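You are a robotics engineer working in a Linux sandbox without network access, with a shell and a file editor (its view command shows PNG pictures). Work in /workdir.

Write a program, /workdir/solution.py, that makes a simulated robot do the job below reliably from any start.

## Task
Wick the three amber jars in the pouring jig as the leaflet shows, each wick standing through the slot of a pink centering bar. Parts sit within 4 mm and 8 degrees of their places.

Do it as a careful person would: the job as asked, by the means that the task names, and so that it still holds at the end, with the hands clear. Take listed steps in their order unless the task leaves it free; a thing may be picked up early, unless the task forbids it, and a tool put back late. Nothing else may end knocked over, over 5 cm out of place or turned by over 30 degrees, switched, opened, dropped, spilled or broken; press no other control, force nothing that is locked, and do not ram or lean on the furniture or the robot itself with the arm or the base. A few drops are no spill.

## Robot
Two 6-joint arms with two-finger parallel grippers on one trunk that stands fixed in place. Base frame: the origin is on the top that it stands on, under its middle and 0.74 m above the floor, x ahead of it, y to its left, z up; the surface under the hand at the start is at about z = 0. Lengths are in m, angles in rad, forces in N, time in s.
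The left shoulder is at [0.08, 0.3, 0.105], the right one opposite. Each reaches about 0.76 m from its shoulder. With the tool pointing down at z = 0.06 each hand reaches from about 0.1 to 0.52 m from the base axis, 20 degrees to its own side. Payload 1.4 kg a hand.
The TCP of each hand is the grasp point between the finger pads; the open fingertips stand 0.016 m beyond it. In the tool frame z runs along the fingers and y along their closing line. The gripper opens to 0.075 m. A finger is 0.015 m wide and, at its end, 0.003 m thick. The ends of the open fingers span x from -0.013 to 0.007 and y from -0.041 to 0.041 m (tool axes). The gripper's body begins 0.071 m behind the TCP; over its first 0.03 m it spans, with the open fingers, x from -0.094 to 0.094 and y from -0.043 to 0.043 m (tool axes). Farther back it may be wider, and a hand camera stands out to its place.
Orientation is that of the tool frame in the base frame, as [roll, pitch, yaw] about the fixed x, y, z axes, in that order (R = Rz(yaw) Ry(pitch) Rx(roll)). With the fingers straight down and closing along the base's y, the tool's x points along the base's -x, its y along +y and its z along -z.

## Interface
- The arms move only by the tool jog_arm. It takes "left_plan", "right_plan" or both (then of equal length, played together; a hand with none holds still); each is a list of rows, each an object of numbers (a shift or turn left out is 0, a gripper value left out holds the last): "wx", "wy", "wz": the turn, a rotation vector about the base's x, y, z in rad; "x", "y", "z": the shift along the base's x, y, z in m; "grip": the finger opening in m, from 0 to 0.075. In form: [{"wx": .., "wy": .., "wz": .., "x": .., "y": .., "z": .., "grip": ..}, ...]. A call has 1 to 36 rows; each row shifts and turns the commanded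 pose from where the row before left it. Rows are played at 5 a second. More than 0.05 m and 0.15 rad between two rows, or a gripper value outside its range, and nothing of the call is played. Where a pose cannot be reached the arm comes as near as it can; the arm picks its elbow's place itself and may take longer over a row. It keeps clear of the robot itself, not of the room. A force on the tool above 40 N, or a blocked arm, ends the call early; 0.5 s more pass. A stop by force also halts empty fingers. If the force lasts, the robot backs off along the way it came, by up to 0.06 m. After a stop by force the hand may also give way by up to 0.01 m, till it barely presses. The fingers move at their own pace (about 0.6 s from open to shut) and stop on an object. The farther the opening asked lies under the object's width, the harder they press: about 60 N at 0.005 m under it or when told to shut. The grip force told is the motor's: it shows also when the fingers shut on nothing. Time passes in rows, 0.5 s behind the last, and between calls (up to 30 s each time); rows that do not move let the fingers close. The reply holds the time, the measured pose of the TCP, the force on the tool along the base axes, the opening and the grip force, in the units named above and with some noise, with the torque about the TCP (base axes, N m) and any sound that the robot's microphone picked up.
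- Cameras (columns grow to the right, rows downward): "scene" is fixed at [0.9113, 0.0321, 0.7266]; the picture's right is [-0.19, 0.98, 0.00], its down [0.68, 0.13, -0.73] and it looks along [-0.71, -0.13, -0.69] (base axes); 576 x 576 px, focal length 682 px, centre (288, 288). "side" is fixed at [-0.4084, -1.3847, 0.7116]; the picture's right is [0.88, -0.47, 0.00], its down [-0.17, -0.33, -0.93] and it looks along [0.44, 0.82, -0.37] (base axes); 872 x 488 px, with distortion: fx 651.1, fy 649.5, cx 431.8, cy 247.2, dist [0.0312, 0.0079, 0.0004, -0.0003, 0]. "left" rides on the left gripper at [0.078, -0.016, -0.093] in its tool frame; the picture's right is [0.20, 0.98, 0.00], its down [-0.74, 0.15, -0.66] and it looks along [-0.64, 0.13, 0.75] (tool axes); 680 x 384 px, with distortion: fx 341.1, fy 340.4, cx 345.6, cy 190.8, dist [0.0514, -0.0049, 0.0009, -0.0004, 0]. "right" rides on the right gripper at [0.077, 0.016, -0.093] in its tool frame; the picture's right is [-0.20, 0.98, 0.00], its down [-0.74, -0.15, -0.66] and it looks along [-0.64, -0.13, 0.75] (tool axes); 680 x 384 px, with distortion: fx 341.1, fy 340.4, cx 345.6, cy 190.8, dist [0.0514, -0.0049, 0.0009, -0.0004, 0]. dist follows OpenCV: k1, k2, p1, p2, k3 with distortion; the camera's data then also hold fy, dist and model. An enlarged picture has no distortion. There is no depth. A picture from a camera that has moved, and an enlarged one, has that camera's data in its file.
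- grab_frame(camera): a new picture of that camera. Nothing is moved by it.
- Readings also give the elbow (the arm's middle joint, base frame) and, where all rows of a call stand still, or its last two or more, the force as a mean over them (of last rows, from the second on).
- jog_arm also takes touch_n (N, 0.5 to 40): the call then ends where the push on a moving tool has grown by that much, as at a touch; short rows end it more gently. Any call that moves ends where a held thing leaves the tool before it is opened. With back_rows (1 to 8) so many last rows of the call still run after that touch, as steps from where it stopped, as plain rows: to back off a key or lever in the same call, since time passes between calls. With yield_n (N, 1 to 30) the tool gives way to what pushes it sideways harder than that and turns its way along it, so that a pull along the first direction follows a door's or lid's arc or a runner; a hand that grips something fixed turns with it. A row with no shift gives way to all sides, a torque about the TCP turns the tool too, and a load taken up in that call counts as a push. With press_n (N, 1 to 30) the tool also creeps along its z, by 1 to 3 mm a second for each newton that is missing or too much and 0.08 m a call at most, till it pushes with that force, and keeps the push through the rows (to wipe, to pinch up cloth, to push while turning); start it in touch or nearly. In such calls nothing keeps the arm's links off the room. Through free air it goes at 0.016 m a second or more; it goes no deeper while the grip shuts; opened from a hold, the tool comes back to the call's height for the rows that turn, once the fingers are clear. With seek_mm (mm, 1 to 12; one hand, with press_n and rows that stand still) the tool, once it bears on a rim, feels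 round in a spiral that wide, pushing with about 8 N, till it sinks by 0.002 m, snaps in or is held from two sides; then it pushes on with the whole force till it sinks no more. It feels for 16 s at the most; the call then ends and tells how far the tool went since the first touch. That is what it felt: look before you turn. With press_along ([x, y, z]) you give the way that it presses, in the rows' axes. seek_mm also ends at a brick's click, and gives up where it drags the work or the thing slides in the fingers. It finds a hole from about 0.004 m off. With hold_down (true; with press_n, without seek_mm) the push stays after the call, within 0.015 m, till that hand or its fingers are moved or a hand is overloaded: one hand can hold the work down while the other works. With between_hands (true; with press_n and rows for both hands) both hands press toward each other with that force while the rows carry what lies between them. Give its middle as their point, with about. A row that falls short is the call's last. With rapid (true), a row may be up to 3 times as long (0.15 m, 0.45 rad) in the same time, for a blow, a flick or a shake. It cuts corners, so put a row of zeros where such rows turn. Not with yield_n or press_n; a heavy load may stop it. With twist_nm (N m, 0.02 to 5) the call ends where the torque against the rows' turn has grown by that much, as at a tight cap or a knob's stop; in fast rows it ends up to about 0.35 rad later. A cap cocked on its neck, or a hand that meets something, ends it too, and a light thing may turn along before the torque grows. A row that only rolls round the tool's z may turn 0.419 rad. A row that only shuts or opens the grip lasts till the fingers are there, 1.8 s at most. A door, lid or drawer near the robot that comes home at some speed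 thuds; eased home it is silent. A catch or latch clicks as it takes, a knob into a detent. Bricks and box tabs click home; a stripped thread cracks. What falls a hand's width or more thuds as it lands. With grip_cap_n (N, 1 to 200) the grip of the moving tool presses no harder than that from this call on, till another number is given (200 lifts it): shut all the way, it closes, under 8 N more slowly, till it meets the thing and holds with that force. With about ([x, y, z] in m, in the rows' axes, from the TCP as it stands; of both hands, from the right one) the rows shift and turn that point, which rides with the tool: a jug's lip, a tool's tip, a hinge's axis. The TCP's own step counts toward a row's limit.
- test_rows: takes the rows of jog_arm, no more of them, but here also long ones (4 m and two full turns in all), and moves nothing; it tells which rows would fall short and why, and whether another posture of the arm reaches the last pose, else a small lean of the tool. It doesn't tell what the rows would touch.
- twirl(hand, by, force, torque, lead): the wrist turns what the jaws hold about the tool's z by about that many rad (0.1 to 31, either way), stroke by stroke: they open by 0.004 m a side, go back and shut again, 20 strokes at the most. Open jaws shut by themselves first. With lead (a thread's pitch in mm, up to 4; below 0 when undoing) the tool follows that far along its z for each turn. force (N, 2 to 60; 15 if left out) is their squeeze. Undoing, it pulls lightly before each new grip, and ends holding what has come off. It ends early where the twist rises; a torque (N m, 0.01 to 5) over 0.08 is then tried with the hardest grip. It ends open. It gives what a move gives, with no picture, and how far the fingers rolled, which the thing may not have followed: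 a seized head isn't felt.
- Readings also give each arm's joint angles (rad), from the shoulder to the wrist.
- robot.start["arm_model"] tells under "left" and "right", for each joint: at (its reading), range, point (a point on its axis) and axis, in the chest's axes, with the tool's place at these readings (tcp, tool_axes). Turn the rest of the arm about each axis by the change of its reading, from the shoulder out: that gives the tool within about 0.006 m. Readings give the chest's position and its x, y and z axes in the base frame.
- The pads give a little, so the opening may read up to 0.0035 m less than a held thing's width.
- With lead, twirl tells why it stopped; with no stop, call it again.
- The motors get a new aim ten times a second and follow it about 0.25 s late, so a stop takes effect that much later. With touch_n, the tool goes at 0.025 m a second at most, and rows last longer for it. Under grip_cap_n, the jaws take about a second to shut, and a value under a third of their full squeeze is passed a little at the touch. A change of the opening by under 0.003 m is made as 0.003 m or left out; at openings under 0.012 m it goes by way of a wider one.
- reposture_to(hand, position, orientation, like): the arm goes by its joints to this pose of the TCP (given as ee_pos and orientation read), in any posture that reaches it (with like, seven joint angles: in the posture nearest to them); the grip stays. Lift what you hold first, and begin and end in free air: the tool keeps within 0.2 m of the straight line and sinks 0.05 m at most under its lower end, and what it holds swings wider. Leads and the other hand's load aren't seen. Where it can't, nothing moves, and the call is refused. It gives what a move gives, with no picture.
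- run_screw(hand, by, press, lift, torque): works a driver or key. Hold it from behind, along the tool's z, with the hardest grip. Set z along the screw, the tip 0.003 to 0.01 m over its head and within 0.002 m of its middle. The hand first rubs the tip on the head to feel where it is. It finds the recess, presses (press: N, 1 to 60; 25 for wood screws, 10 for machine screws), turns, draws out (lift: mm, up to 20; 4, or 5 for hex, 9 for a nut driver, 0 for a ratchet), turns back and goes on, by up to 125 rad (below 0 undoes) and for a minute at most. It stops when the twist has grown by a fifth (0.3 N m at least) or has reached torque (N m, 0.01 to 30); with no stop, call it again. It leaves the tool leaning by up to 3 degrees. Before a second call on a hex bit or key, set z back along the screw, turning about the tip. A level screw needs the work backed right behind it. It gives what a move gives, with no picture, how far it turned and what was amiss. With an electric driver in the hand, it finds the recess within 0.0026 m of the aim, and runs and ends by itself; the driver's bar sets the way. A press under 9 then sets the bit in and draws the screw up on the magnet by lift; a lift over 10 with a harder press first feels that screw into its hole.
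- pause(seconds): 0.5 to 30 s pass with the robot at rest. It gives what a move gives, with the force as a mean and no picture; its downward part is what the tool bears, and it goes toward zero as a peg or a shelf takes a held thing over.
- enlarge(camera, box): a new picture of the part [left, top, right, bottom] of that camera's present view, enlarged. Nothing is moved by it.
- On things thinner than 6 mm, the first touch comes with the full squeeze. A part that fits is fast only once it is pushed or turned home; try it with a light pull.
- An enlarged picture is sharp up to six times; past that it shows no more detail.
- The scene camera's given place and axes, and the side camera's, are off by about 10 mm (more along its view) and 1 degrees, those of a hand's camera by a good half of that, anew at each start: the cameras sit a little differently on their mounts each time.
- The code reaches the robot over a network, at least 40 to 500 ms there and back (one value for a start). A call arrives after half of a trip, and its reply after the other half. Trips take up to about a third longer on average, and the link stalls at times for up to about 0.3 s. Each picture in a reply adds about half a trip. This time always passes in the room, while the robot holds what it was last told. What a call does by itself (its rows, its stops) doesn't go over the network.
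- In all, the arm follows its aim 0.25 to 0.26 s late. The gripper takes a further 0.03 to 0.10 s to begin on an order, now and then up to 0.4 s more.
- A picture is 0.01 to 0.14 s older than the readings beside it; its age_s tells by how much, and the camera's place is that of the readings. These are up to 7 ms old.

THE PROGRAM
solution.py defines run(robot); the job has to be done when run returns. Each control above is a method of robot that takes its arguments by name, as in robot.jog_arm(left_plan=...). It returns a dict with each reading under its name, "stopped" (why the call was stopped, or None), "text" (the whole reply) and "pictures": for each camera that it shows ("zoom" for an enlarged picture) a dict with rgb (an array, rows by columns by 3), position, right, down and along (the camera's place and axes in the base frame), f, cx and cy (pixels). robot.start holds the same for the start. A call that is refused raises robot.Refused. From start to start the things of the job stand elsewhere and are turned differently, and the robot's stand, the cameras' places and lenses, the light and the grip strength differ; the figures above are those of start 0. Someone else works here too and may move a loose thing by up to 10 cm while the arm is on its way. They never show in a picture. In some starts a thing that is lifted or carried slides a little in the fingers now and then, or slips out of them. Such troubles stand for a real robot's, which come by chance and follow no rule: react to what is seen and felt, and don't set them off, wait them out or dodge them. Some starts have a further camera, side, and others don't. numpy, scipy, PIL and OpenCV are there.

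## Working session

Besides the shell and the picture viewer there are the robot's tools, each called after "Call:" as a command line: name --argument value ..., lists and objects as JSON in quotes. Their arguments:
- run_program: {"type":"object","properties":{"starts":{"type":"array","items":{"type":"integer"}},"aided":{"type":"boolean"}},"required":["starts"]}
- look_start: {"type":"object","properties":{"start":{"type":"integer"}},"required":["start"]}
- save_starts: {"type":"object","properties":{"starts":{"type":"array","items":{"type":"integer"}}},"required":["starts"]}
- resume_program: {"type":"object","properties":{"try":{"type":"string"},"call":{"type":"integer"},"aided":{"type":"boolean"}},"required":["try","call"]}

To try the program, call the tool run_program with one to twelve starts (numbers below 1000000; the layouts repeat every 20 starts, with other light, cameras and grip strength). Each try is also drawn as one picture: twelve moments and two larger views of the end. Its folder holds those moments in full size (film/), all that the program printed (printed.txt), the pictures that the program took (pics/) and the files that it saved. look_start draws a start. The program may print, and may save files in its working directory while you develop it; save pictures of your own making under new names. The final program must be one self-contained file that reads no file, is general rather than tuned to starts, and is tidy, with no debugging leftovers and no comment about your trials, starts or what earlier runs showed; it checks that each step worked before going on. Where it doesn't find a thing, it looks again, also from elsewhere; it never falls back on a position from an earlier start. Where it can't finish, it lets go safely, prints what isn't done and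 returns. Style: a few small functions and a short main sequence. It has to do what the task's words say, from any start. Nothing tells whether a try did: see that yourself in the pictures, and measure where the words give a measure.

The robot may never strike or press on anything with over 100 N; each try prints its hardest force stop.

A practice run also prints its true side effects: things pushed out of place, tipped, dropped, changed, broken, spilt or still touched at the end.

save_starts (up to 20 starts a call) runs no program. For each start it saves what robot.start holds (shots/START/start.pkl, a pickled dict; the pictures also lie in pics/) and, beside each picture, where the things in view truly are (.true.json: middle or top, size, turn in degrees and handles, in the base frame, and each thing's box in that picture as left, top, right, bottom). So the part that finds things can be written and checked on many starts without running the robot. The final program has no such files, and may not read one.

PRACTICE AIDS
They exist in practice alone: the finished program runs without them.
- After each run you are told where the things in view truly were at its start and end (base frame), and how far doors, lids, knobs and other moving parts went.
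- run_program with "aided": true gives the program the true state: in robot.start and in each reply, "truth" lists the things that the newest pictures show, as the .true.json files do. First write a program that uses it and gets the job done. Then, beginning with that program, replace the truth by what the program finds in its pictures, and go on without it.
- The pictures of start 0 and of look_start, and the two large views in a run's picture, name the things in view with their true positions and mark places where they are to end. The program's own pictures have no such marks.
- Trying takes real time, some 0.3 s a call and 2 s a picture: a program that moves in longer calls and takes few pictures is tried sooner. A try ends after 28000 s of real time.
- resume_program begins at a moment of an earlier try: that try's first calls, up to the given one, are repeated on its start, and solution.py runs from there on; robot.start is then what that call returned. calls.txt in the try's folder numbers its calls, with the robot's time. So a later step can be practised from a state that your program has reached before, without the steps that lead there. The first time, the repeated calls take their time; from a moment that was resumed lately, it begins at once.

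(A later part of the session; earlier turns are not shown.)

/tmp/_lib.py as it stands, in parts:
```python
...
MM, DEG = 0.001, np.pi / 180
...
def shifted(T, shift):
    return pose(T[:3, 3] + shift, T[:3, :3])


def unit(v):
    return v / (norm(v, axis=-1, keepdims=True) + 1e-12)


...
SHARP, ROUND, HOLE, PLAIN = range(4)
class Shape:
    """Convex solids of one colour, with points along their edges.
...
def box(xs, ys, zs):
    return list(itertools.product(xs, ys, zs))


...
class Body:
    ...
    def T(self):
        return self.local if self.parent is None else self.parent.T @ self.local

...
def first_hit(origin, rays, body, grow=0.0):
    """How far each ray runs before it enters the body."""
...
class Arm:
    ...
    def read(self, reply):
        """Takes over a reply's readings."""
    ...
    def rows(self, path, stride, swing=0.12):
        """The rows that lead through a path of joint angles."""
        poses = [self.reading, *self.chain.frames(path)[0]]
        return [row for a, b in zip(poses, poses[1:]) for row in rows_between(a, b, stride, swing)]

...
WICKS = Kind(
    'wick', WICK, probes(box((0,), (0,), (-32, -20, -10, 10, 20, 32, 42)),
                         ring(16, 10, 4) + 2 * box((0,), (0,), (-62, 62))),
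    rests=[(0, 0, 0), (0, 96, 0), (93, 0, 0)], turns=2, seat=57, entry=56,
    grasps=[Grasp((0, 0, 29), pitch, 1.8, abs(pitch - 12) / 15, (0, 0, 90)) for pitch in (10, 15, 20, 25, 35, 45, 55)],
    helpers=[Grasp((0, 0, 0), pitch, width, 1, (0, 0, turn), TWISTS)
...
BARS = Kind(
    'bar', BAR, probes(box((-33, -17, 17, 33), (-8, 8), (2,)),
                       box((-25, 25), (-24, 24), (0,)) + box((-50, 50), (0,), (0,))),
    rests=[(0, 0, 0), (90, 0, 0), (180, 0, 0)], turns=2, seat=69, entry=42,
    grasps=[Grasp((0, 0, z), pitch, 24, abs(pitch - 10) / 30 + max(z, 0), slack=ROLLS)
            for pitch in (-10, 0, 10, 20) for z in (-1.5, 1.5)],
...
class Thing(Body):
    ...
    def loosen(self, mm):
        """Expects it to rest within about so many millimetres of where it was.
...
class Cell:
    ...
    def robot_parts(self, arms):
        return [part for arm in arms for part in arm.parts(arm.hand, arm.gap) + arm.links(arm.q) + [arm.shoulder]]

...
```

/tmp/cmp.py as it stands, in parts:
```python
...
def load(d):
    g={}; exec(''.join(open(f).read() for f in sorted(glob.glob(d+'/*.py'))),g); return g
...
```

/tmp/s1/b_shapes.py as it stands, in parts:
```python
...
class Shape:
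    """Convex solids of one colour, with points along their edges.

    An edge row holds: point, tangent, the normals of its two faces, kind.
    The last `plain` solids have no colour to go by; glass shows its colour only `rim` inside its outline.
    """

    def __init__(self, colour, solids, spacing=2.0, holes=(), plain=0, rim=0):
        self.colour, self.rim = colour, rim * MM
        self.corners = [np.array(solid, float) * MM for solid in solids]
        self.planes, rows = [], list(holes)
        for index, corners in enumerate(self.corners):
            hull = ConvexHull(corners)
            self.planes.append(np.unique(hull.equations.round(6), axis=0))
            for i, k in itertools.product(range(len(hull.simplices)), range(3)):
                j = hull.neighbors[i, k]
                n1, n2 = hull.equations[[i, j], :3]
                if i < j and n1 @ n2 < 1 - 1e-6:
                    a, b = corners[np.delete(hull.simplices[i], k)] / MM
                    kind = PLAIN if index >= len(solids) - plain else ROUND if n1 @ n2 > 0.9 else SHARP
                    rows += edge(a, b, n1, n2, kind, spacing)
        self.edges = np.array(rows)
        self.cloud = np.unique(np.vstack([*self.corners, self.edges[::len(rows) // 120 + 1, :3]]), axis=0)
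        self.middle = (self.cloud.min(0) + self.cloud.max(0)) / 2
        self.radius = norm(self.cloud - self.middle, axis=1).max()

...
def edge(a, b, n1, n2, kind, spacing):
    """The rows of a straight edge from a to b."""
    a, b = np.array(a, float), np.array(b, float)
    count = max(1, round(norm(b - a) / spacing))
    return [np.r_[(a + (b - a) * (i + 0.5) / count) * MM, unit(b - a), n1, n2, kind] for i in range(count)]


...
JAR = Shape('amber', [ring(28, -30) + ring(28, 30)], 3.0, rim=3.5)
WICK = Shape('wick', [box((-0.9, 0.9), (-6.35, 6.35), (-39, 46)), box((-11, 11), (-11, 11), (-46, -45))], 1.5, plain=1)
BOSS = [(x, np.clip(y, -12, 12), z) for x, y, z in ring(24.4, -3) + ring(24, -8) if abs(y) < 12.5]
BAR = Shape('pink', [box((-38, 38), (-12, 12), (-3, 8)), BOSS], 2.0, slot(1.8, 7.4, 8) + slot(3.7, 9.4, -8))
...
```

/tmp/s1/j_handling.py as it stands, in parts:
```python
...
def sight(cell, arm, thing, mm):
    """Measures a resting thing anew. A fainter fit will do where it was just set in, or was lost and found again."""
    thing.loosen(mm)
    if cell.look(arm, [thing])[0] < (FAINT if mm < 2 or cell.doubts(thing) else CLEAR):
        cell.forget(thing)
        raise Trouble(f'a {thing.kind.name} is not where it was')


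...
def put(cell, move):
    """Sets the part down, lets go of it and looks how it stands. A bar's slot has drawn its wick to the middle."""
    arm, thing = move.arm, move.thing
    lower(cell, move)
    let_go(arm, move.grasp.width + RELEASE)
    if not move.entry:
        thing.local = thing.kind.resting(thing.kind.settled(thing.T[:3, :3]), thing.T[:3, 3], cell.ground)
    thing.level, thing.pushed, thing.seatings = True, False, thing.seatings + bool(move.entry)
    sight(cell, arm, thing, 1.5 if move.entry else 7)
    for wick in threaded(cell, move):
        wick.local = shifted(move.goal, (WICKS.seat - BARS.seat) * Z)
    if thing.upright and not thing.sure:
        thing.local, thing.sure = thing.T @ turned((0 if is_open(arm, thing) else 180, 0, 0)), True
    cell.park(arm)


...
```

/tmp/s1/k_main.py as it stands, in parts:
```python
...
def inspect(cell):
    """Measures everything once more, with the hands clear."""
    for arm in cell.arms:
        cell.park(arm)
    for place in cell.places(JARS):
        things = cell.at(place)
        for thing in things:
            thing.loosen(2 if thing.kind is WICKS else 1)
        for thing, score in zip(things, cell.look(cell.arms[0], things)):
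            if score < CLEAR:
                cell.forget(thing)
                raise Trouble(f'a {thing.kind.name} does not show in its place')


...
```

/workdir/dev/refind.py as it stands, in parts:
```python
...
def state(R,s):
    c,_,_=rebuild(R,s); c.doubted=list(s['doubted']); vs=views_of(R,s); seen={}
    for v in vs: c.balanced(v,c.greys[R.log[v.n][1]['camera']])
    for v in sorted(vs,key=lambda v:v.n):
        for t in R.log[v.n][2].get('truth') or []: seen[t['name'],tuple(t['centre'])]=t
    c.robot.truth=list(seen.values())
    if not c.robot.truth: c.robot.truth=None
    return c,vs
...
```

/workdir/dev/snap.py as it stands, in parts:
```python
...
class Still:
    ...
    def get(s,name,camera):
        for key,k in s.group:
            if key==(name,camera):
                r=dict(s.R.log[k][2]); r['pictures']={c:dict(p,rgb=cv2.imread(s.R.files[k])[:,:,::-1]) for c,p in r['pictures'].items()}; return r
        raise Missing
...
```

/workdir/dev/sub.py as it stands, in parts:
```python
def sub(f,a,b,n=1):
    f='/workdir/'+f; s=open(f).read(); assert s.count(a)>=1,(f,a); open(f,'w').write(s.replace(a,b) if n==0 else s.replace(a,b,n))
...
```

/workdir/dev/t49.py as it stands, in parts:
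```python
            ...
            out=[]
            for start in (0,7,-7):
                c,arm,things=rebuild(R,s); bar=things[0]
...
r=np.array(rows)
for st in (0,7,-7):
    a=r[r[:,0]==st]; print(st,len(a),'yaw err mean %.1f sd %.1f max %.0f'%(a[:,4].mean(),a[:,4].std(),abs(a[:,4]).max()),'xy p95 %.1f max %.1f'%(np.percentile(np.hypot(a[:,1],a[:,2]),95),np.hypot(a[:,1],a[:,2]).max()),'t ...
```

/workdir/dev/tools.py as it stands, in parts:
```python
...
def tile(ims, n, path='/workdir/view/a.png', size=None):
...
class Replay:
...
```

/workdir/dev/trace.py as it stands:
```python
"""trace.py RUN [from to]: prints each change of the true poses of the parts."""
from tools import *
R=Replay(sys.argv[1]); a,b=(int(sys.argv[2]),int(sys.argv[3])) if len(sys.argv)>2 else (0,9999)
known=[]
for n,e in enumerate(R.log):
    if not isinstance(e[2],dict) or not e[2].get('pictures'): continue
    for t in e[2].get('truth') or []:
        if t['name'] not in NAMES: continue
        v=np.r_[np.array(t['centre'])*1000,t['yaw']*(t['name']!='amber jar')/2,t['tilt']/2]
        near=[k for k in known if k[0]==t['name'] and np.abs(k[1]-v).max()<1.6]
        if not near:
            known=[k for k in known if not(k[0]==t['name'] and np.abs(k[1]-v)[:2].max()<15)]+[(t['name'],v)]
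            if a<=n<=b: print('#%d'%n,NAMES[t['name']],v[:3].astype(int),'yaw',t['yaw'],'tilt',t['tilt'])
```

View /workdir/view/a.png

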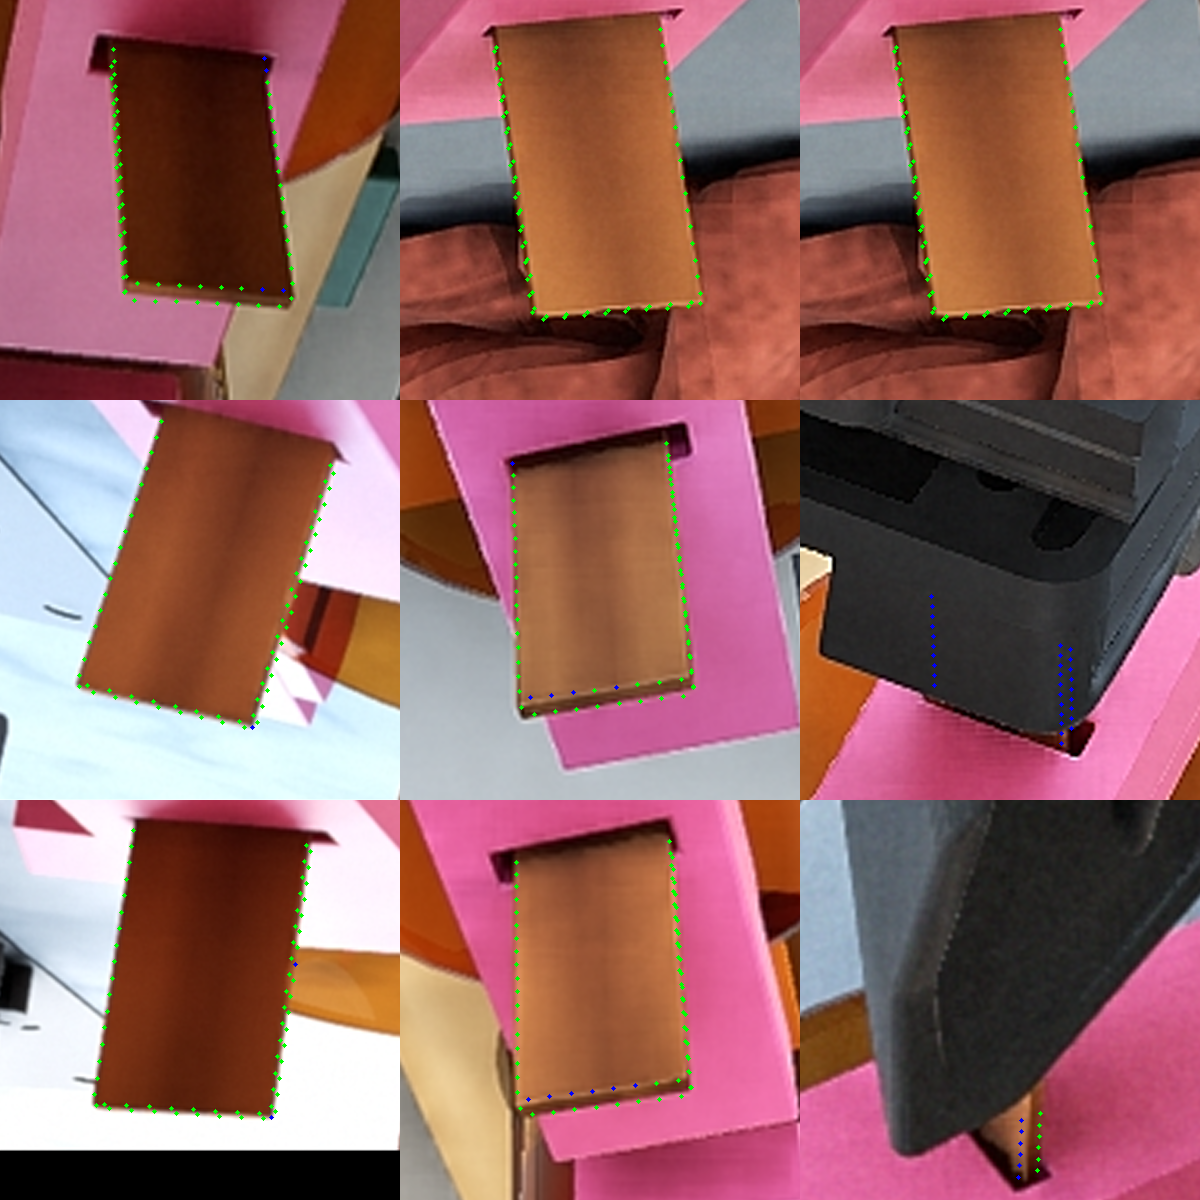

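```bash
cd /workdir/dev; python3 - <<'EOF'
s=open('t49.py').read()
s=s.replace("rows=[]\n","""rows=[]
HW,TH,SIL=[float(x) for x in os.environ.get('W','6.35 0.9 0').split()]
NEW=Shape('wick', [box((-TH, TH), (-HW, HW), (-39, 46)), box((-11, 11), (-11, 11), (-46, -45))], 1.5, plain=1)
if SIL: NEW.edges[NEW.edges[:,12]==SHARP,12]=ROUND
WICKS.shape=NEW
""").replace("for start in (0,7,-7):","for start in STARTS:").replace("for st in (0,7,-7):","for st in STARTS:").replace("MODE=os","STARTS=eval(os.environ.get('STARTS','(0,7,-7)'))\nMODE=os")
open('t49.py','w').write(s)
EOF
export OMP_NUM_THREADS=1 STARTS='(0,)'; run(){ echo "$1: $(W="$1" python3 t49.py 033 032 | tail -1)"; }; time (for p in "6.35 0.9 0|6.35 0.9 1" "6.5 0.9 1|6.5 0.9 0" "6.5 1 1|6.6 0.9 1"; do run "${p%|*}" & run "${p#*|}"; wait; done)
```

```text
6.35 0.9 1: 0 48 yaw err mean 0.4 sd 2.0 max 6 xy p95 1.6 max 2.7 tilt err max 2 score min 0.65 0.78
6.35 0.9 0: 0 48 yaw err mean -0.7 sd 2.0 max 5 xy p95 1.7 max 2.8 tilt err max 2 score min 0.65 0.70
6.5 0.9 1: 0 48 yaw err mean 0.9 sd 3.9 max 11 xy p95 1.5 max 2.7 tilt err max 2 score min 0.64 0.76
6.5 0.9 0: 0 48 yaw err mean 0.2 sd 1.4 max 4 xy p95 1.6 max 2.8 tilt err max 2 score min 0.65 0.70
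6.6 0.9 1: 0 48 yaw err mean 1.4 sd 5.6 max 15 xy p95 1.6 max 2.7 tilt err max 2 score min 0.63 0.73
6.5 1 1: 0 48 yaw err mean 1.1 sd 4.7 max 12 xy p95 1.6 max 2.8 tilt err max 2 score min 0.64 0.76
real	1m17.496s
user	2m27.676s
sys	0m3.930s
```

```bash
cd /workdir/dev; python3 - <<'EOF'
s=open('t49.py').read()
s=s.replace("HW,TH,SIL=","HW,TH,SIL,DUP=").replace("'6.35 0.9 0'","'6.35 0.9 0 0'").replace("WICKS.shape=NEW","NEW.edges=np.vstack([NEW.edges]+[NEW.edges[NEW.edges[:,2]>0.0459]]*int(DUP))\nWICKS.shape=NEW")
open('t49.py','w').write(s)
EOF
export OMP_NUM_THREADS=1 STARTS='(0,)'; run(){ echo "$1: $(W="$1" python3 t49.py 033 032 | tail -1)"; }; time (for p in "6.25 0.9 1 0|6.35 0.9 1 4" "6.35 0.9 0 4|6.45 0.9 0 4" "6.3 0.9 1 8|6.45 0.9 0 8" "6.55 0.9 0 0|6.5 0.9 0 2"; do run "${p%|*}" & run "${p#*|}"; wait; done)
```

```text
6.25 0.9 1 0: 0 48 yaw err mean 0.0 sd 1.2 max 3 xy p95 1.6 max 2.8 tilt err max 2 score min 0.65 0.77
6.35 0.9 1 4: 0 48 yaw err mean 0.3 sd 1.1 max 3 xy p95 1.6 max 2.7 tilt err max 2 score min 0.65 0.73
6.45 0.9 0 4: 0 48 yaw err mean -0.0 sd 0.8 max 2 xy p95 1.5 max 2.6 tilt err max 2 score min 0.65 0.74
6.35 0.9 0 4: 0 48 yaw err mean -0.5 sd 1.0 max 3 xy p95 1.5 max 2.6 tilt err max 2 score min 0.65 0.74
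6.3 0.9 1 8: 0 48 yaw err mean 0.2 sd 0.8 max 2 xy p95 1.5 max 2.8 tilt err max 2 score min 0.65 0.70
6.45 0.9 0 8: 0 48 yaw err mean 0.0 sd 0.7 max 2 xy p95 1.3 max 2.6 tilt err max 2 score min 0.65 0.72
6.5 0.9 0 2: 0 48 yaw err mean 0.2 sd 1.1 max 3 xy p95 1.5 max 2.6 tilt err max 2 score min 0.64 0.75
6.55 0.9 0 0: 0 48 yaw err mean 0.6 sd 1.8 max 6 xy p95 1.6 max 2.7 tilt err max 2 score min 0.64 0.69
real	1m49.972s
user	3m31.122s
sys	0m5.339s
```

```bash
cd /workdir; cp -r src /tmp/s3; python3 - <<'EOF'
import sys; sys.path.insert(0,'dev')
from sub import sub
sub('b_shapes.py' if False else 'src/b_shapes.py',"""WICK = Shape('wick', [box((-0.9, 0.9), (-6.35, 6.35), (-39, 46)), box((-11, 11), (-11, 11), (-46, -45))], 1.5, plain=1)
""","""TIP = [row for x in (-0.9, 0.9) for row in edge((x, -6, 46), (x, 6, 46), np.sign(x) * X, Z, SHARP, 0.35)]
WICK = Shape('wick', [box((-0.9, 0.9), (-6.4, 6.4), (-39, 46)), box((-11, 11), (-11, 11), (-46, -45))], 1.5, TIP, 1)
""")
sub('src/b_shapes.py',"spacing=2.0, holes=(), plain=0","spacing=2.0, details=(), plain=0")
sub('src/b_shapes.py',"[], list(holes)","[], list(details)")
sub('src/b_shapes.py',"""    An edge row holds: point, tangent, the normals of its two faces, kind.
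""","""    An edge row holds: point, tangent, the normals of its two faces, kind. `details` are further such rows.
""")
sub('src/j_handling.py',"""        wick.local = shifted(move.goal, (WICKS.seat - BARS.seat) * Z)
""","""        wick.local = shifted(move.goal, (WICKS.seat - BARS.seat) * Z)
        sight(cell, arm, wick, 2)
""")
sub('src/k_main.py',"thing.loosen(2 if thing.kind is WICKS else 1)","thing.loosen(1)")
EOF
cat dev/sub.py; diff -r src /tmp/s3; cd dev; export OMP_NUM_THREADS=1; (SRC=/tmp/s3 python3 looks.py 033_start225 033_start223 033_start183 032_start188 > /tmp/o1.txt &); sleep 1;  python3 looks.py 033_start225 033_start223 033_start183 032_start188 > /tmp/o2.txt; sleep 5; cat /tmp/o1.txt /tmp/o2.txt
```

```text
def sub(f,a,b,n=1):
    f='/workdir/'+f; s=open(f).read(); assert s.count(a)>=1,(f,a); open(f,'w').write(s.replace(a,b) if n==0 else s.replace(a,b,n))
def between(f,a,b,new):
    f='/workdir/'+f; s=open(f).read(); i=s.index(a); j=s.index(b,i) if b else len(s); open(f,'w').write(s[:i]+new+s[j:])
diff -r src/b_shapes.py /tmp/s3/b_shapes.py
9c9
<     An edge row holds: point, tangent, the normals of its two faces, kind. `details` are further such rows.
---
>     An edge row holds: point, tangent, the normals of its two faces, kind.
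13c13
<     def __init__(self, colour, solids, spacing=2.0, details=(), plain=0, rim=0):
---
>     def __init__(self, colour, solids, spacing=2.0, holes=(), plain=0, rim=0):
16c16
<         self.planes, rows = [], list(details)
---
>         self.planes, rows = [], list(holes)
74,75c74
< TIP = [row for x in (-0.9, 0.9) for row in edge((x, -6, 46), (x, 6, 46), np.sign(x) * X, Z, SHARP, 0.35)]
< WICK = Shape('wick', [box((-0.9, 0.9), (-6.4, 6.4), (-39, 46)), box((-11, 11), (-11, 11), (-46, -45))], 1.5, TIP, 1)
---
> WICK = Shape('wick', [box((-0.9, 0.9), (-6.35, 6.35), (-39, 46)), box((-11, 11), (-11, 11), (-46, -45))], 1.5, plain=1)
diff -r src/j_handling.py /tmp/s3/j_handling.py
129d128
<         sight(cell, arm, wick, 2)
diff -r src/k_main.py /tmp/s3/k_main.py
44c44
<             thing.loosen(1)
---
>             thing.loosen(2 if thing.kind is WICKS else 1)
bar        n56 xy mean 0.42 p95 0.85  z mean 0.19 p95 0.50  score mean 0.77 p5 0.67  bad 0
bar-held   n38 xy mean 0.67 p95 1.44  z mean 0.31 p95 0.71  score mean 0.69 p5 0.60  bad 0
fix        n139 ok 109
jar        n109 xy mean 0.56 p95 1.19  z mean 0.31 p95 0.80  score mean 0.88 p5 0.60  bad 1
jar-held   n24 xy mean 0.59 p95 1.08  z mean 0.95 p95 1.92  score mean 0.74 p5 0.65  bad 0
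wick       n82 xy mean 0.80 p95 1.88  z mean 0.36 p95 0.90  score mean 0.75 p5 0.58  bad 4
wick-held  n27 xy mean 0.59 p95 0.95  z mean 0.41 p95 0.94  score mean 0.73 p5 0.56  bad 0
120 s unfixed 25:82 25:125 25:175 25:235 25:291 25:687 25:715 23:148 23:153 23:190 23:241 23:296 23:367 23:399 83:151 83:199 83:253 83:309 83:325 83:693 88:53 88:145 88:205 88:270 88:325 88:407 88:519 88:921 88:937 88:980
bar        n56 xy mean 0.43 p95 0.85  z mean 0.19 p95 0.50  score mean 0.77 p5 0.67  bad 0
bar-held   n38 xy mean 0.67 p95 1.38  z mean 0.30 p95 0.71  score mean 0.69 p5 0.60  bad 0
fix        n139 ok 109
jar        n109 xy mean 0.55 p95 1.19  z mean 0.31 p95 0.80  score mean 0.88 p5 0.60  bad 1
jar-held   n24 xy mean 0.59 p95 1.08  z mean 0.95 p95 1.92  score mean 0.74 p5 0.65  bad 0
wick       n82 xy mean 0.77 p95 1.84  z mean 0.40 p95 1.47  score mean 0.79 p5 0.64  bad 5
wick-held  n27 xy mean 0.59 p95 1.01  z mean 0.42 p95 0.94  score mean 0.72 p5 0.56  bad 0
124 s unfixed 25:82 25:125 25:175 25:235 25:291 25:687 25:715 23:148 23:153 23:190 23:241 23:296 23:367 23:399 83:151 83:199 83:253 83:309 83:325 83:693 88:53 88:145 88:205 88:270 88:325 88:407 88:519 88:921 88:937 88:980
```

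```bash
cd /workdir; grep -n "TROUBLE\|FIND\|PLAN" runs/033_start223/dbg.txt | cut -c1-200; python3 dev/trace.py 033_start223 | head -50; cat dev/refind.py
```

```text
17:#34 FIND jar 0 -> 3 err(0.4 -0.2 0.7 t1/0 z42) err(0.4 0.1 0.3 t0/0 z42) err(-0.4 -0.3 0.7 t1/0 z30)
18:#34 FIND wick 0 -> 3 err(0.4 0.1 -0.2 y1 t0/0 z58) err(0.3 -0.0 -0.3 y-6 t0/0 z58) err(0.4 0.1 -0.3 y0 t0/0 z58)
19:#34 FIND bar 0 -> 3 err(1.1 -1.5 -2.0 y0 t0/0 z20) err(-0.0 0.1 -0.4 y0 t1/0 z8) err(0.3 -0.3 -0.1 y-0 t1/0 z20)
20:#56 PLAN right jar [129.   1.  31.] -> [ 222. -116.   48.]  g1 cost 0.5
37:#102 PLAN left jar [328.  83.  42.] -> [225.  60.  48.]  g1 cost 0.7
54:#147 PLAN right jar [421. -67.  43.] -> [224. -28.  48.]  g1 cost 1.0
57:TROUBLE a wick has been moved
62:#160 FIND wick 2 -> 2
75:#189 FIND wick 2 -> 3 FAR(188 -75 22)
76:#189 PLAN right jar [421. -67.  43.] -> [224. -28.  48.]  g1 cost 1.1
93:#238 PLAN right wick [339. -54.  58.] -> [ 222. -116.   69.]  g1 cost 1.3
110:#294 PLAN right wick [ 338. -114.   58.] -> [224. -28.  69.]  g2 cost 1.8
127:TROUBLE no wick can be taken where it lies
130:#359 FIND wick 2 -> 3 FAR(188 48 21)
131:TROUBLE no wick can be taken where it lies
134:#365 FIND wick 2 -> 3 err(-0.5 22.9 1.3 y-38 t0/0 z58)
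135:#365 PLAN left wick [339.  29.  59.] -> [225.  60.  69.]  g2 cost 1.7
138:TROUBLE a wick has been moved
152:#396 FIND wick 2 -> 3 err(0.3 0.2 0.1 y0 t0/0 z58)
153:#396 PLAN left wick [339.   6.  58.] -> [225.  60.  69.]  g3 cost 1.9
170:#460 PLAN right bar [ 400. -240.   20.] -> [224. -28.  81.]  g4 cost 2.4
192:#533 PLAN right bar [ 258. -250.   18.] -> [ 222. -116.   81.]  g4 cost 2.7
214:#603 PLAN left bar [ 138. -176.    8.] -> [225.  60.  81.]  g5 cost 7.8
#3 jar [135   8  30] yaw 134.0 tilt 0
#3 wick [345  15  58] yaw -82.0 tilt 0
#3 bar [ 266 -240   20] yaw -179.0 tilt 0
#3 jar [332  92  42] yaw 72.0 tilt 0
#3 wick [345 -45  58] yaw -100.0 tilt 0
#3 bar [ 147 -169    8] yaw 83.0 tilt 0
#3 jar [428 -56  42] yaw -100.0 tilt 0
#3 wick [ 345 -105   58] yaw -87.0 tilt 0
#3 bar [ 409 -230   20] yaw -99.0 tilt 0
#75 jar [ 229 -107   77] yaw 100.0 tilt 0
#83 jar [ 230 -107   72] yaw 100.0 tilt 0
#96 jar [ 229 -108   48] yaw 100.0 tilt 0
#120 jar [227  69  78] yaw 82.0 tilt 1
#128 jar [230  67  73] yaw 82.0 tilt 2
#142 jar [230  67  48] yaw 82.0 tilt 0
#207 jar [230 -20  78] yaw -103.0 tilt 1
#216 jar [230 -19  72] yaw -103.0 tilt 1
#232 jar [230 -20  48] yaw -103.0 tilt 0
#258 wick [ 230 -109  138] yaw -90.0 tilt 0
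#264 wick [ 230 -109  133] yaw -90.0 tilt 0
#287 wick [ 231 -108   69] yaw -90.0 tilt 0
#313 wick [230 -20 140] yaw -89.0 tilt 0
#322 wick [229 -21 134] yaw -89.0 tilt 0
#346 wick [231 -20  69] yaw -89.0 tilt 0
#414 wick [231  69 139] yaw -90.0 tilt 0
#422 wick [230  67 134] yaw -91.0 tilt 0
#444 wick [231  68  69] yaw -91.0 tilt 0
#480 bar [228 -21 137] yaw -89.0 tilt 0
#489 bar [231 -20 131] yaw -90.0 tilt 0
#517 bar [230 -21  81] yaw -90.0 tilt 0
#552 bar [ 231 -109  136] yaw -90.0 tilt 0
#558 bar [ 231 -107  132] yaw -90.0 tilt 0
#587 bar [ 230 -109   81] yaw -90.0 tilt 0
#621 jar [ 231 -109   48] yaw 100.0 tilt 0
#621 bar [229  72 132] yaw 90.0 tilt 9
#630 bar [232  68 132] yaw 90.0 tilt 3
#659 jar [230  69  48] yaw 83.0 tilt 0
#659 bar [230  69  81] yaw 90.0 tilt 0
"""refind.py RUN [N..]: runs today's finder on the views of each search of a run."""
from snap import *
import snap, time
snap.ECHO=False
SH={k:v for k,v in globals().items() if isinstance(v,Shape)}|dict(FINGERS)
def views_of(R,s):
    out=[]; 
    for n,T,bl in s['views']:
        (name,p),=R.log[n][2]['pictures'].items()
        v=View(dict(p,rgb=cv2.imread(R.files[n])[:,:,::-1]),T,None,[Body(B,SH[k]) for k,B in bl]); v.n=n; out.append(v)
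    return out
def state(R,s):
    c,_,_=rebuild(R,s); c.doubted=list(s['doubted']); vs=views_of(R,s); seen={}
    for v in vs: c.balanced(v,c.greys[R.log[v.n][1]['camera']])
    for v in sorted(vs,key=lambda v:v.n):
        for t in R.log[v.n][2].get('truth') or []: seen[t['name'],tuple(t['centre'])]=t
    c.robot.truth=list(seen.values())
    if not c.robot.truth: c.robot.truth=None
    return c,vs
def near(c,s,vs): return len(vs)<9 and bool(c.doubted)
def missing_truth(c):
    j=c._jig; W=np.array([[0,1,0,j[0]],[-1,0,0,j[1]],[0,0,1,0.012],[0,0,0,1.]])@inv(c.jig.T)
    return [(t,apply(inv(W),np.array(t['centre']))) for t in c.robot.truth or [] if t['name'] in NAMES and all(norm(apply(W,x.T[:3,3])-t['centre'])>0.012 or x.kind.name!=NAMES[t['name']] for x in c.things)]
if __name__=='__main__':
  for run in sys.argv[1:]:
    run,*ns=run.split(':'); R=load(run)
    for s in R.snaps:
        if s['what']!='find' or ns and str(s['n']) not in ns: continue
        c,vs=state(R,s); known=list(c.things); t0=time.time()
        if len(known)==9: continue
        want=' '.join('%s(z%d t%d)'%(NAMES[t['name']],t['centre'][2]*1000,t['tilt']) for t,_ in missing_truth(c)) if known else ''
        spots=SPOTS[norm(SPOTS[:,None,:2]-np.array(c.doubted)[-3:,:2],axis=2).min(1)<0.13] if near(c,s,vs) else SPOTS
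        find_all(c,vs,spots)
        new=[t for t in c.things if t not in known]; errs=[t.kind.name+' '+snap._err(c,t) for t in new]
        bad=lambda e:'FAR' in e or 'unseen' in e or max(abs(float(x)) for x in e.split('(')[1].split()[:3])>3
        print(run[2:],s['n'],'%dv %.0fs'%(len(vs),time.time()-t0),want,'->',len(c.things),*(errs if known else [e for e in errs if bad(e)]),'MISSING '*(len(c.things)<9),flush=True)
```

```bash
cd /workdir; sed -n 54,63p runs/033_start223/dbg.txt | cut -c1-200; sed -n 127,153p runs/033_start223/dbg.txt | cut -c1-160; cat dev/pics.py; sed -n 148,162p runs/033_start223/calls.txt | cut -c1-150; cd dev; python3 pics.py 033_start223 148 149 150 151 152 153
```

```text
#147 PLAN right jar [421. -67.  43.] -> [224. -28.  48.]  g1 cost 1.0
#147   grip 74.0 -> 75.0 [0.0 0.0 0.0|0.0 -0.0 0.0]
#149   fix False [0.0 0.0 0.0|0.0 -0.0 0.0]
TROUBLE a wick has been moved
#153   fix True [0.0 0.1 0.0|-0.0 0.0 0.0]
#154   fix False [0.0 0.0 0.0|0.0 -0.0 0.0]
#155   grip 75.0 -> 75.0 [0.0 0.0 -0.0|-0.0 -0.0 0.0]
#156   fix True [-0.2 0.5 0.4|-0.1 -0.1 -0.1]
#160 FIND wick 2 -> 2
#163   fix True [-0.5 0.4 -0.2|-0.0 -0.0 -0.1]
TROUBLE no wick can be taken where it lies
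#354   fix True [0.2 -0.7 -0.1|0.2 -0.1 -0.0]
#355   fix True [-0.2 0.0 0.2|0.0 -0.0 -0.0]
#359 FIND wick 2 -> 3 FAR(188 48 21)
TROUBLE no wick can be taken where it lies
#360   fix True [0.1 -0.2 -0.0|0.1 -0.0 -0.0]
#361   fix True [-0.1 -0.1 0.1|0.1 -0.0 -0.0]
#365 FIND wick 2 -> 3 err(-0.5 22.9 1.3 y-38 t0/0 z58)
#365 PLAN left wick [339.  29.  59.] -> [225.  60.  69.]  g2 cost 1.7
#366   grip 19.8 -> 19.6 [-0.4 0.3 0.2|0.1 -0.0 0.1]
#368   fix False [0.0 0.0 0.0|-0.0 -0.0 -0.0]
TROUBLE a wick has been moved
#373   grip 75.0 -> 75.0 [-0.5 -0.6 -0.2|0.0 -0.1 0.0]
#374   fix True [0.4 -0.1 0.0|-0.0 -0.0 0.0]
#376   fix True [-0.4 -0.3 0.0|0.0 -0.1 -0.0]
#378   fix True [-0.5 -0.4 0.3|0.0 -0.0 0.0]
#380   fix True [-0.2 -0.1 -0.1|0.2 -0.1 -0.1]
#382   fix False [0.0 0.0 0.0|-0.0 0.0 -0.0]
#384   fix True [0.6 0.3 -0.1|-0.1 -0.0 -0.0]
#386   fix True [-0.3 0.0 0.2|0.0 0.0 0.1]
#388   fix True [-0.2 0.1 0.6|-0.0 0.1 0.0]
#391   fix True [-0.2 -0.1 -0.2|0.0 -0.0 0.1]
#393   fix True [0.0 -0.2 -0.3|0.1 -0.1 -0.1]
#395   fix True [0.2 0.2 -0.0|0.1 0.1 0.1]
#395   fix False [0.5 0.2 0.1|-0.1 -0.0 -0.0]
#396 FIND wick 2 -> 3 err(0.3 0.2 0.1 y0 t0/0 z58)
#396 PLAN left wick [339.   6.  58.] -> [225.  60.  69.]  g3 cost 1.9
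"""pics.py RUN n...: tiles the pictures with these numbers"""
from tools import *
d=glob.glob(f'/workdir/runs/{sys.argv[1]}*')[0]; ims=[]
for n in sys.argv[2:]:
    f=glob.glob(f'{d}/pics/{int(n):03d}_*.png')[0]; im=cv2.imread(f); cv2.putText(im,os.path.basename(f),(10,30),0,1,(255,255,0),2); ims.append(im)
tile(ims,3,size=(560,380))
148 238.6 s jog_arm
149 238.8 s grab_frame
150 239.2 s grab_frame
151 239.5 s enlarge
152 239.8 s enlarge
153 240.2 s grab_frame
154 240.8 s grab_frame
155 248.6 s jog_arm
156 248.8 s grab_frame
157 249.2 s grab_frame
158 249.5 s enlarge
159 249.8 s enlarge
160 250.1 s enlarge
161 263.1 s jog_arm
162 264.6 s jog_armTraceback (most recent call last):
  File "/workdir/dev/pics.py", line 5, in <module>
    f=glob.glob(f'{d}/pics/{int(n):03d}_*.png')[0]; im=cv2.imread(f); cv2.putText(im,os.path.basename(f),(10,30),0,1,(255,255,0),2); ims.append(im)
      ~~~~~~~~~~~~~~~~~~~~~~~~~~~~~~~~~~~~~~~~~^^^
IndexError: list index out of range
```

View /workdir/view/a.png

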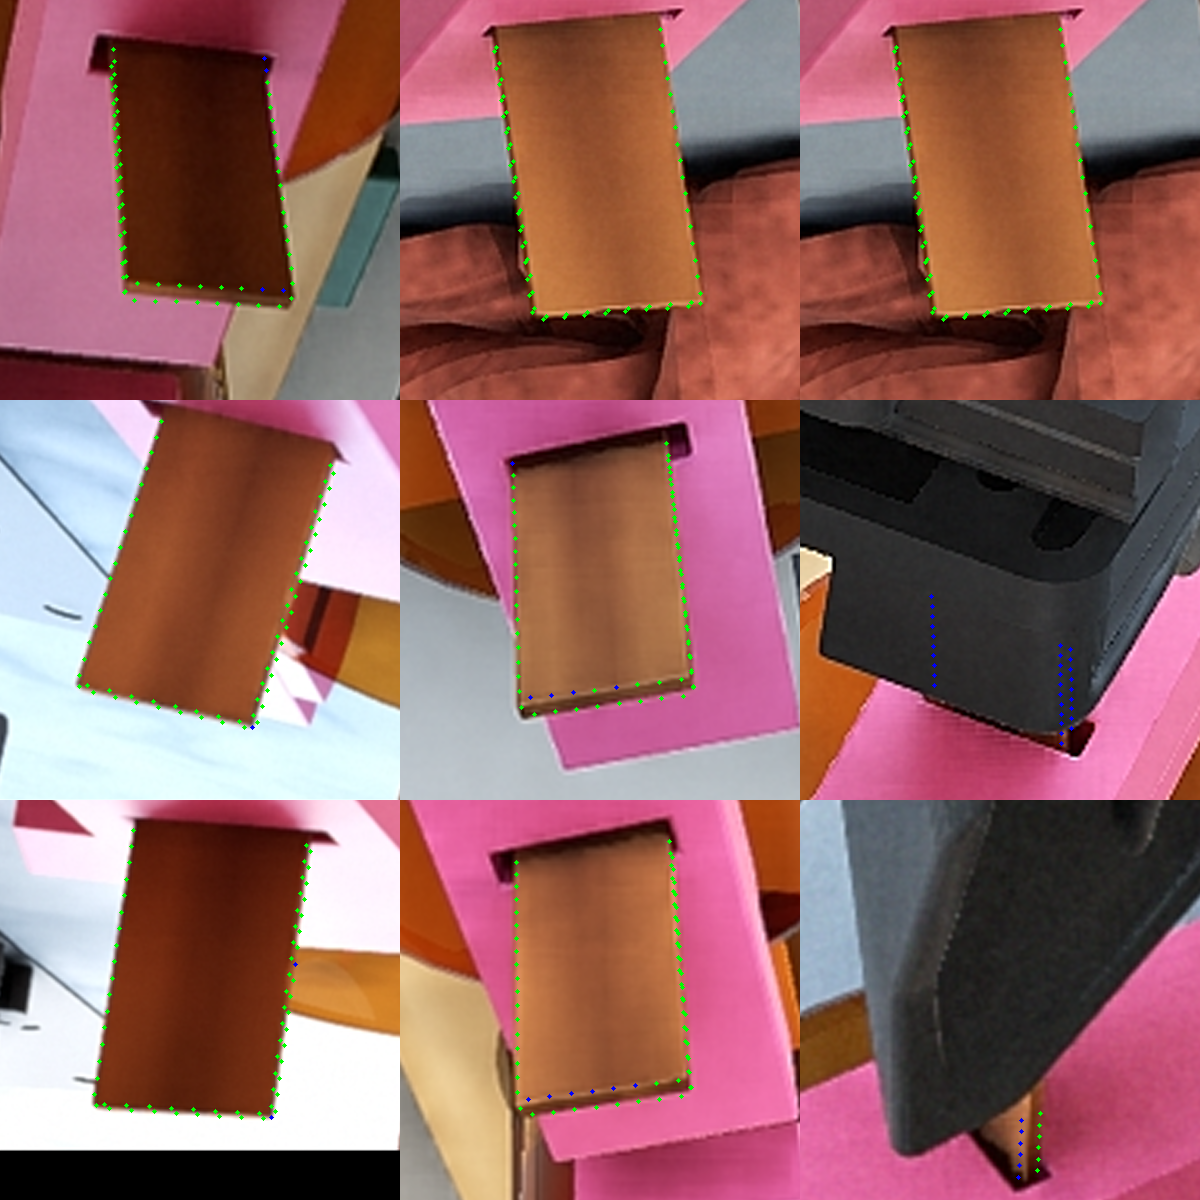

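```bash
cd /workdir/dev; cat > calls.py <<'EOF'
"""calls.py RUN n...: tiles the pictures of these calls (0-based)"""
from tools import *
R=Replay(sys.argv[1]); ims=[]
for n in map(int,sys.argv[2:]):
    if n in R.files:
        im=cv2.imread(R.files[n]); cv2.putText(im,'%d %s'%(n,R.log[n][1]['camera']),(10,30),0,1,(255,255,0),2); ims.append(im)
tile(ims,3,size=(560,380))
EOF
python3 calls.py 033_start223 148 149 150 151 152 153 157 158 159
```

```text
(no output)
```

View /workdir/view/a.png

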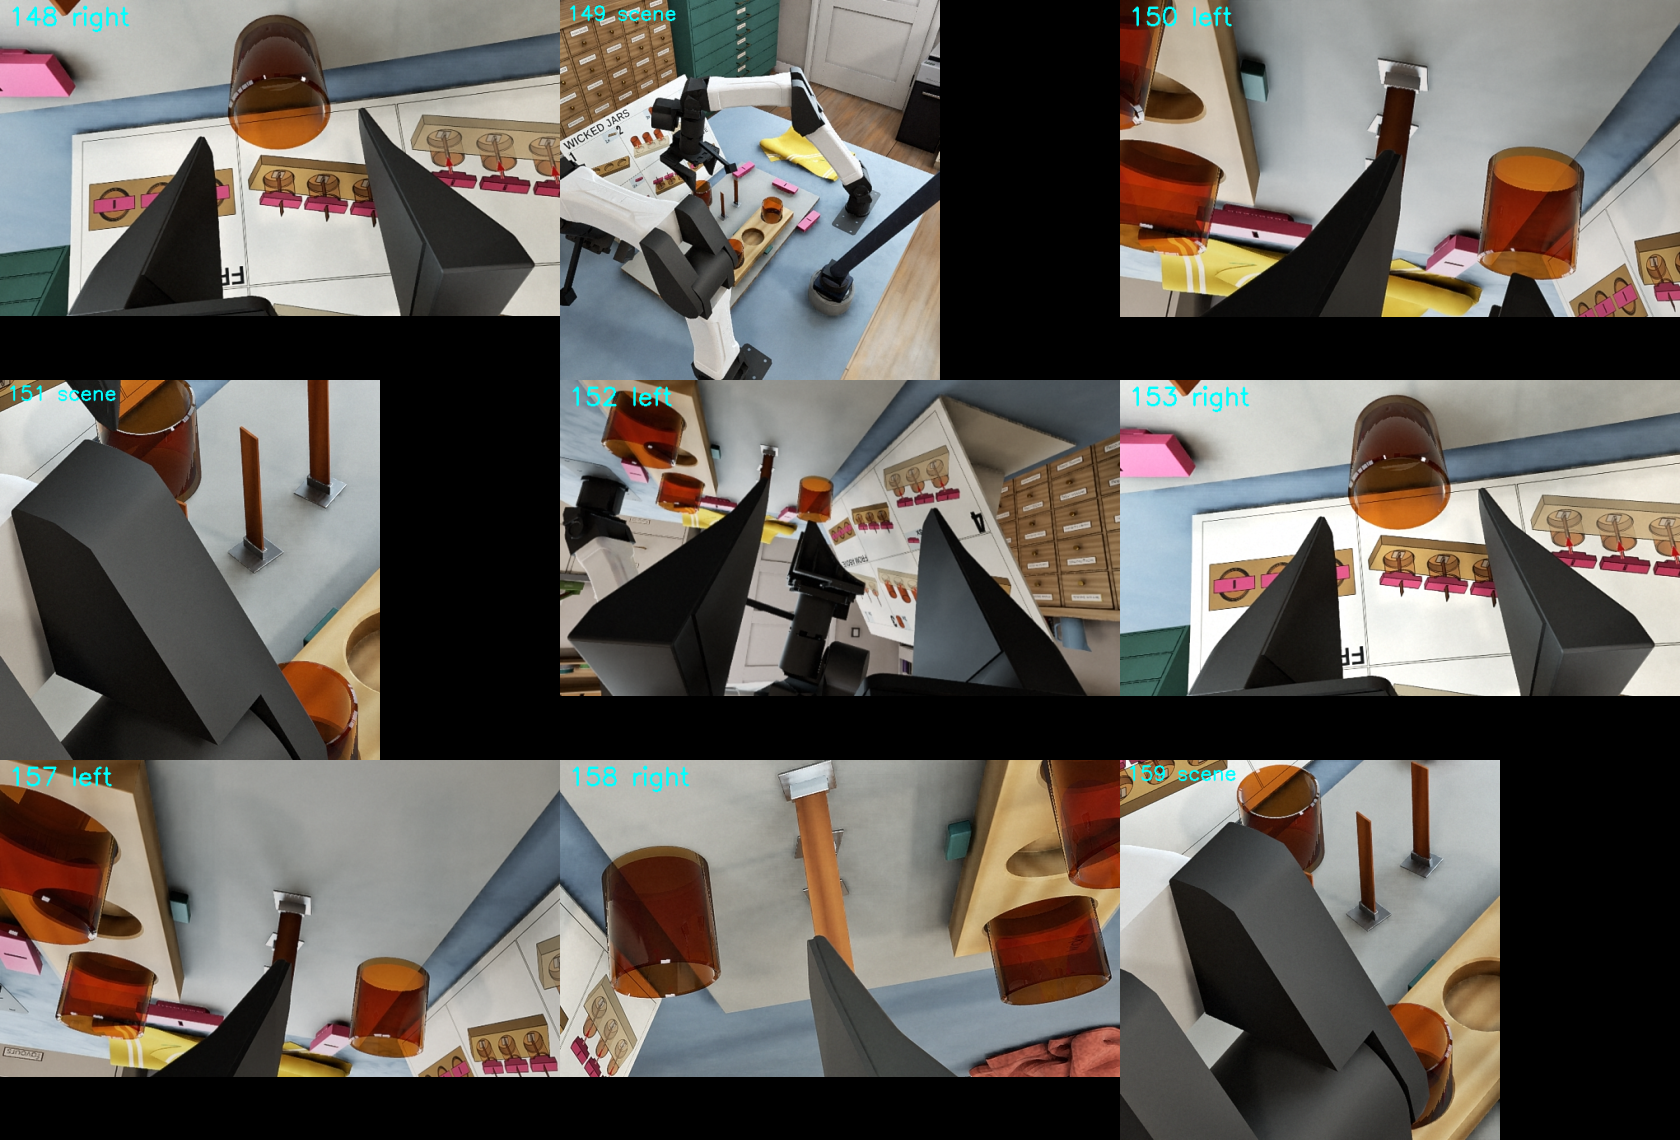

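```bash
cd /workdir/dev; cat > t51.py <<'EOF'
"""blockers drawn over scene views of searches"""
from refind import *
ims=[]
for a in sys.argv[1:]:
    run,n=a.split(':'); R=load(run); s=[s for s in R.snaps if s['what']=='find' and s['n']>=int(n)][0]
    c,vs=state(R,s)
    v=[v for v in vs if R.log[v.n][1]['camera']=='scene'][0]
    v.blockers=c.robot_parts(c.arms)
    uv=np.stack(np.meshgrid(np.arange(v.size[0]),np.arange(v.size[1])),-1).reshape(-1,2)
    rays=unit(np.c_[(uv-v.centre)/v.focal,np.ones(len(uv))])@v.T[:3,:3].T
    hit=np.zeros(len(uv),bool)
    for b in v.blockers+[c.trunk]: hit|=np.isfinite(first_hit(v.T[:3,3],rays,b,MM))
    m=hit.reshape(v.size[::-1]).astype(np.uint8); im=np.ascontiguousarray(v.image[:,:,::-1])
    cv2.drawContours(im,cv2.findContours(m,cv2.RETR_LIST,cv2.CHAIN_APPROX_NONE)[0],-1,(0,255,0),1); ims.append(im)
tile(ims,3)
EOF
python3 t51.py 033_start223:160 033_start225:0 033_start228:0 033_start230:0 033_start231:0 033_start239:0
```

```text
(no output)
```

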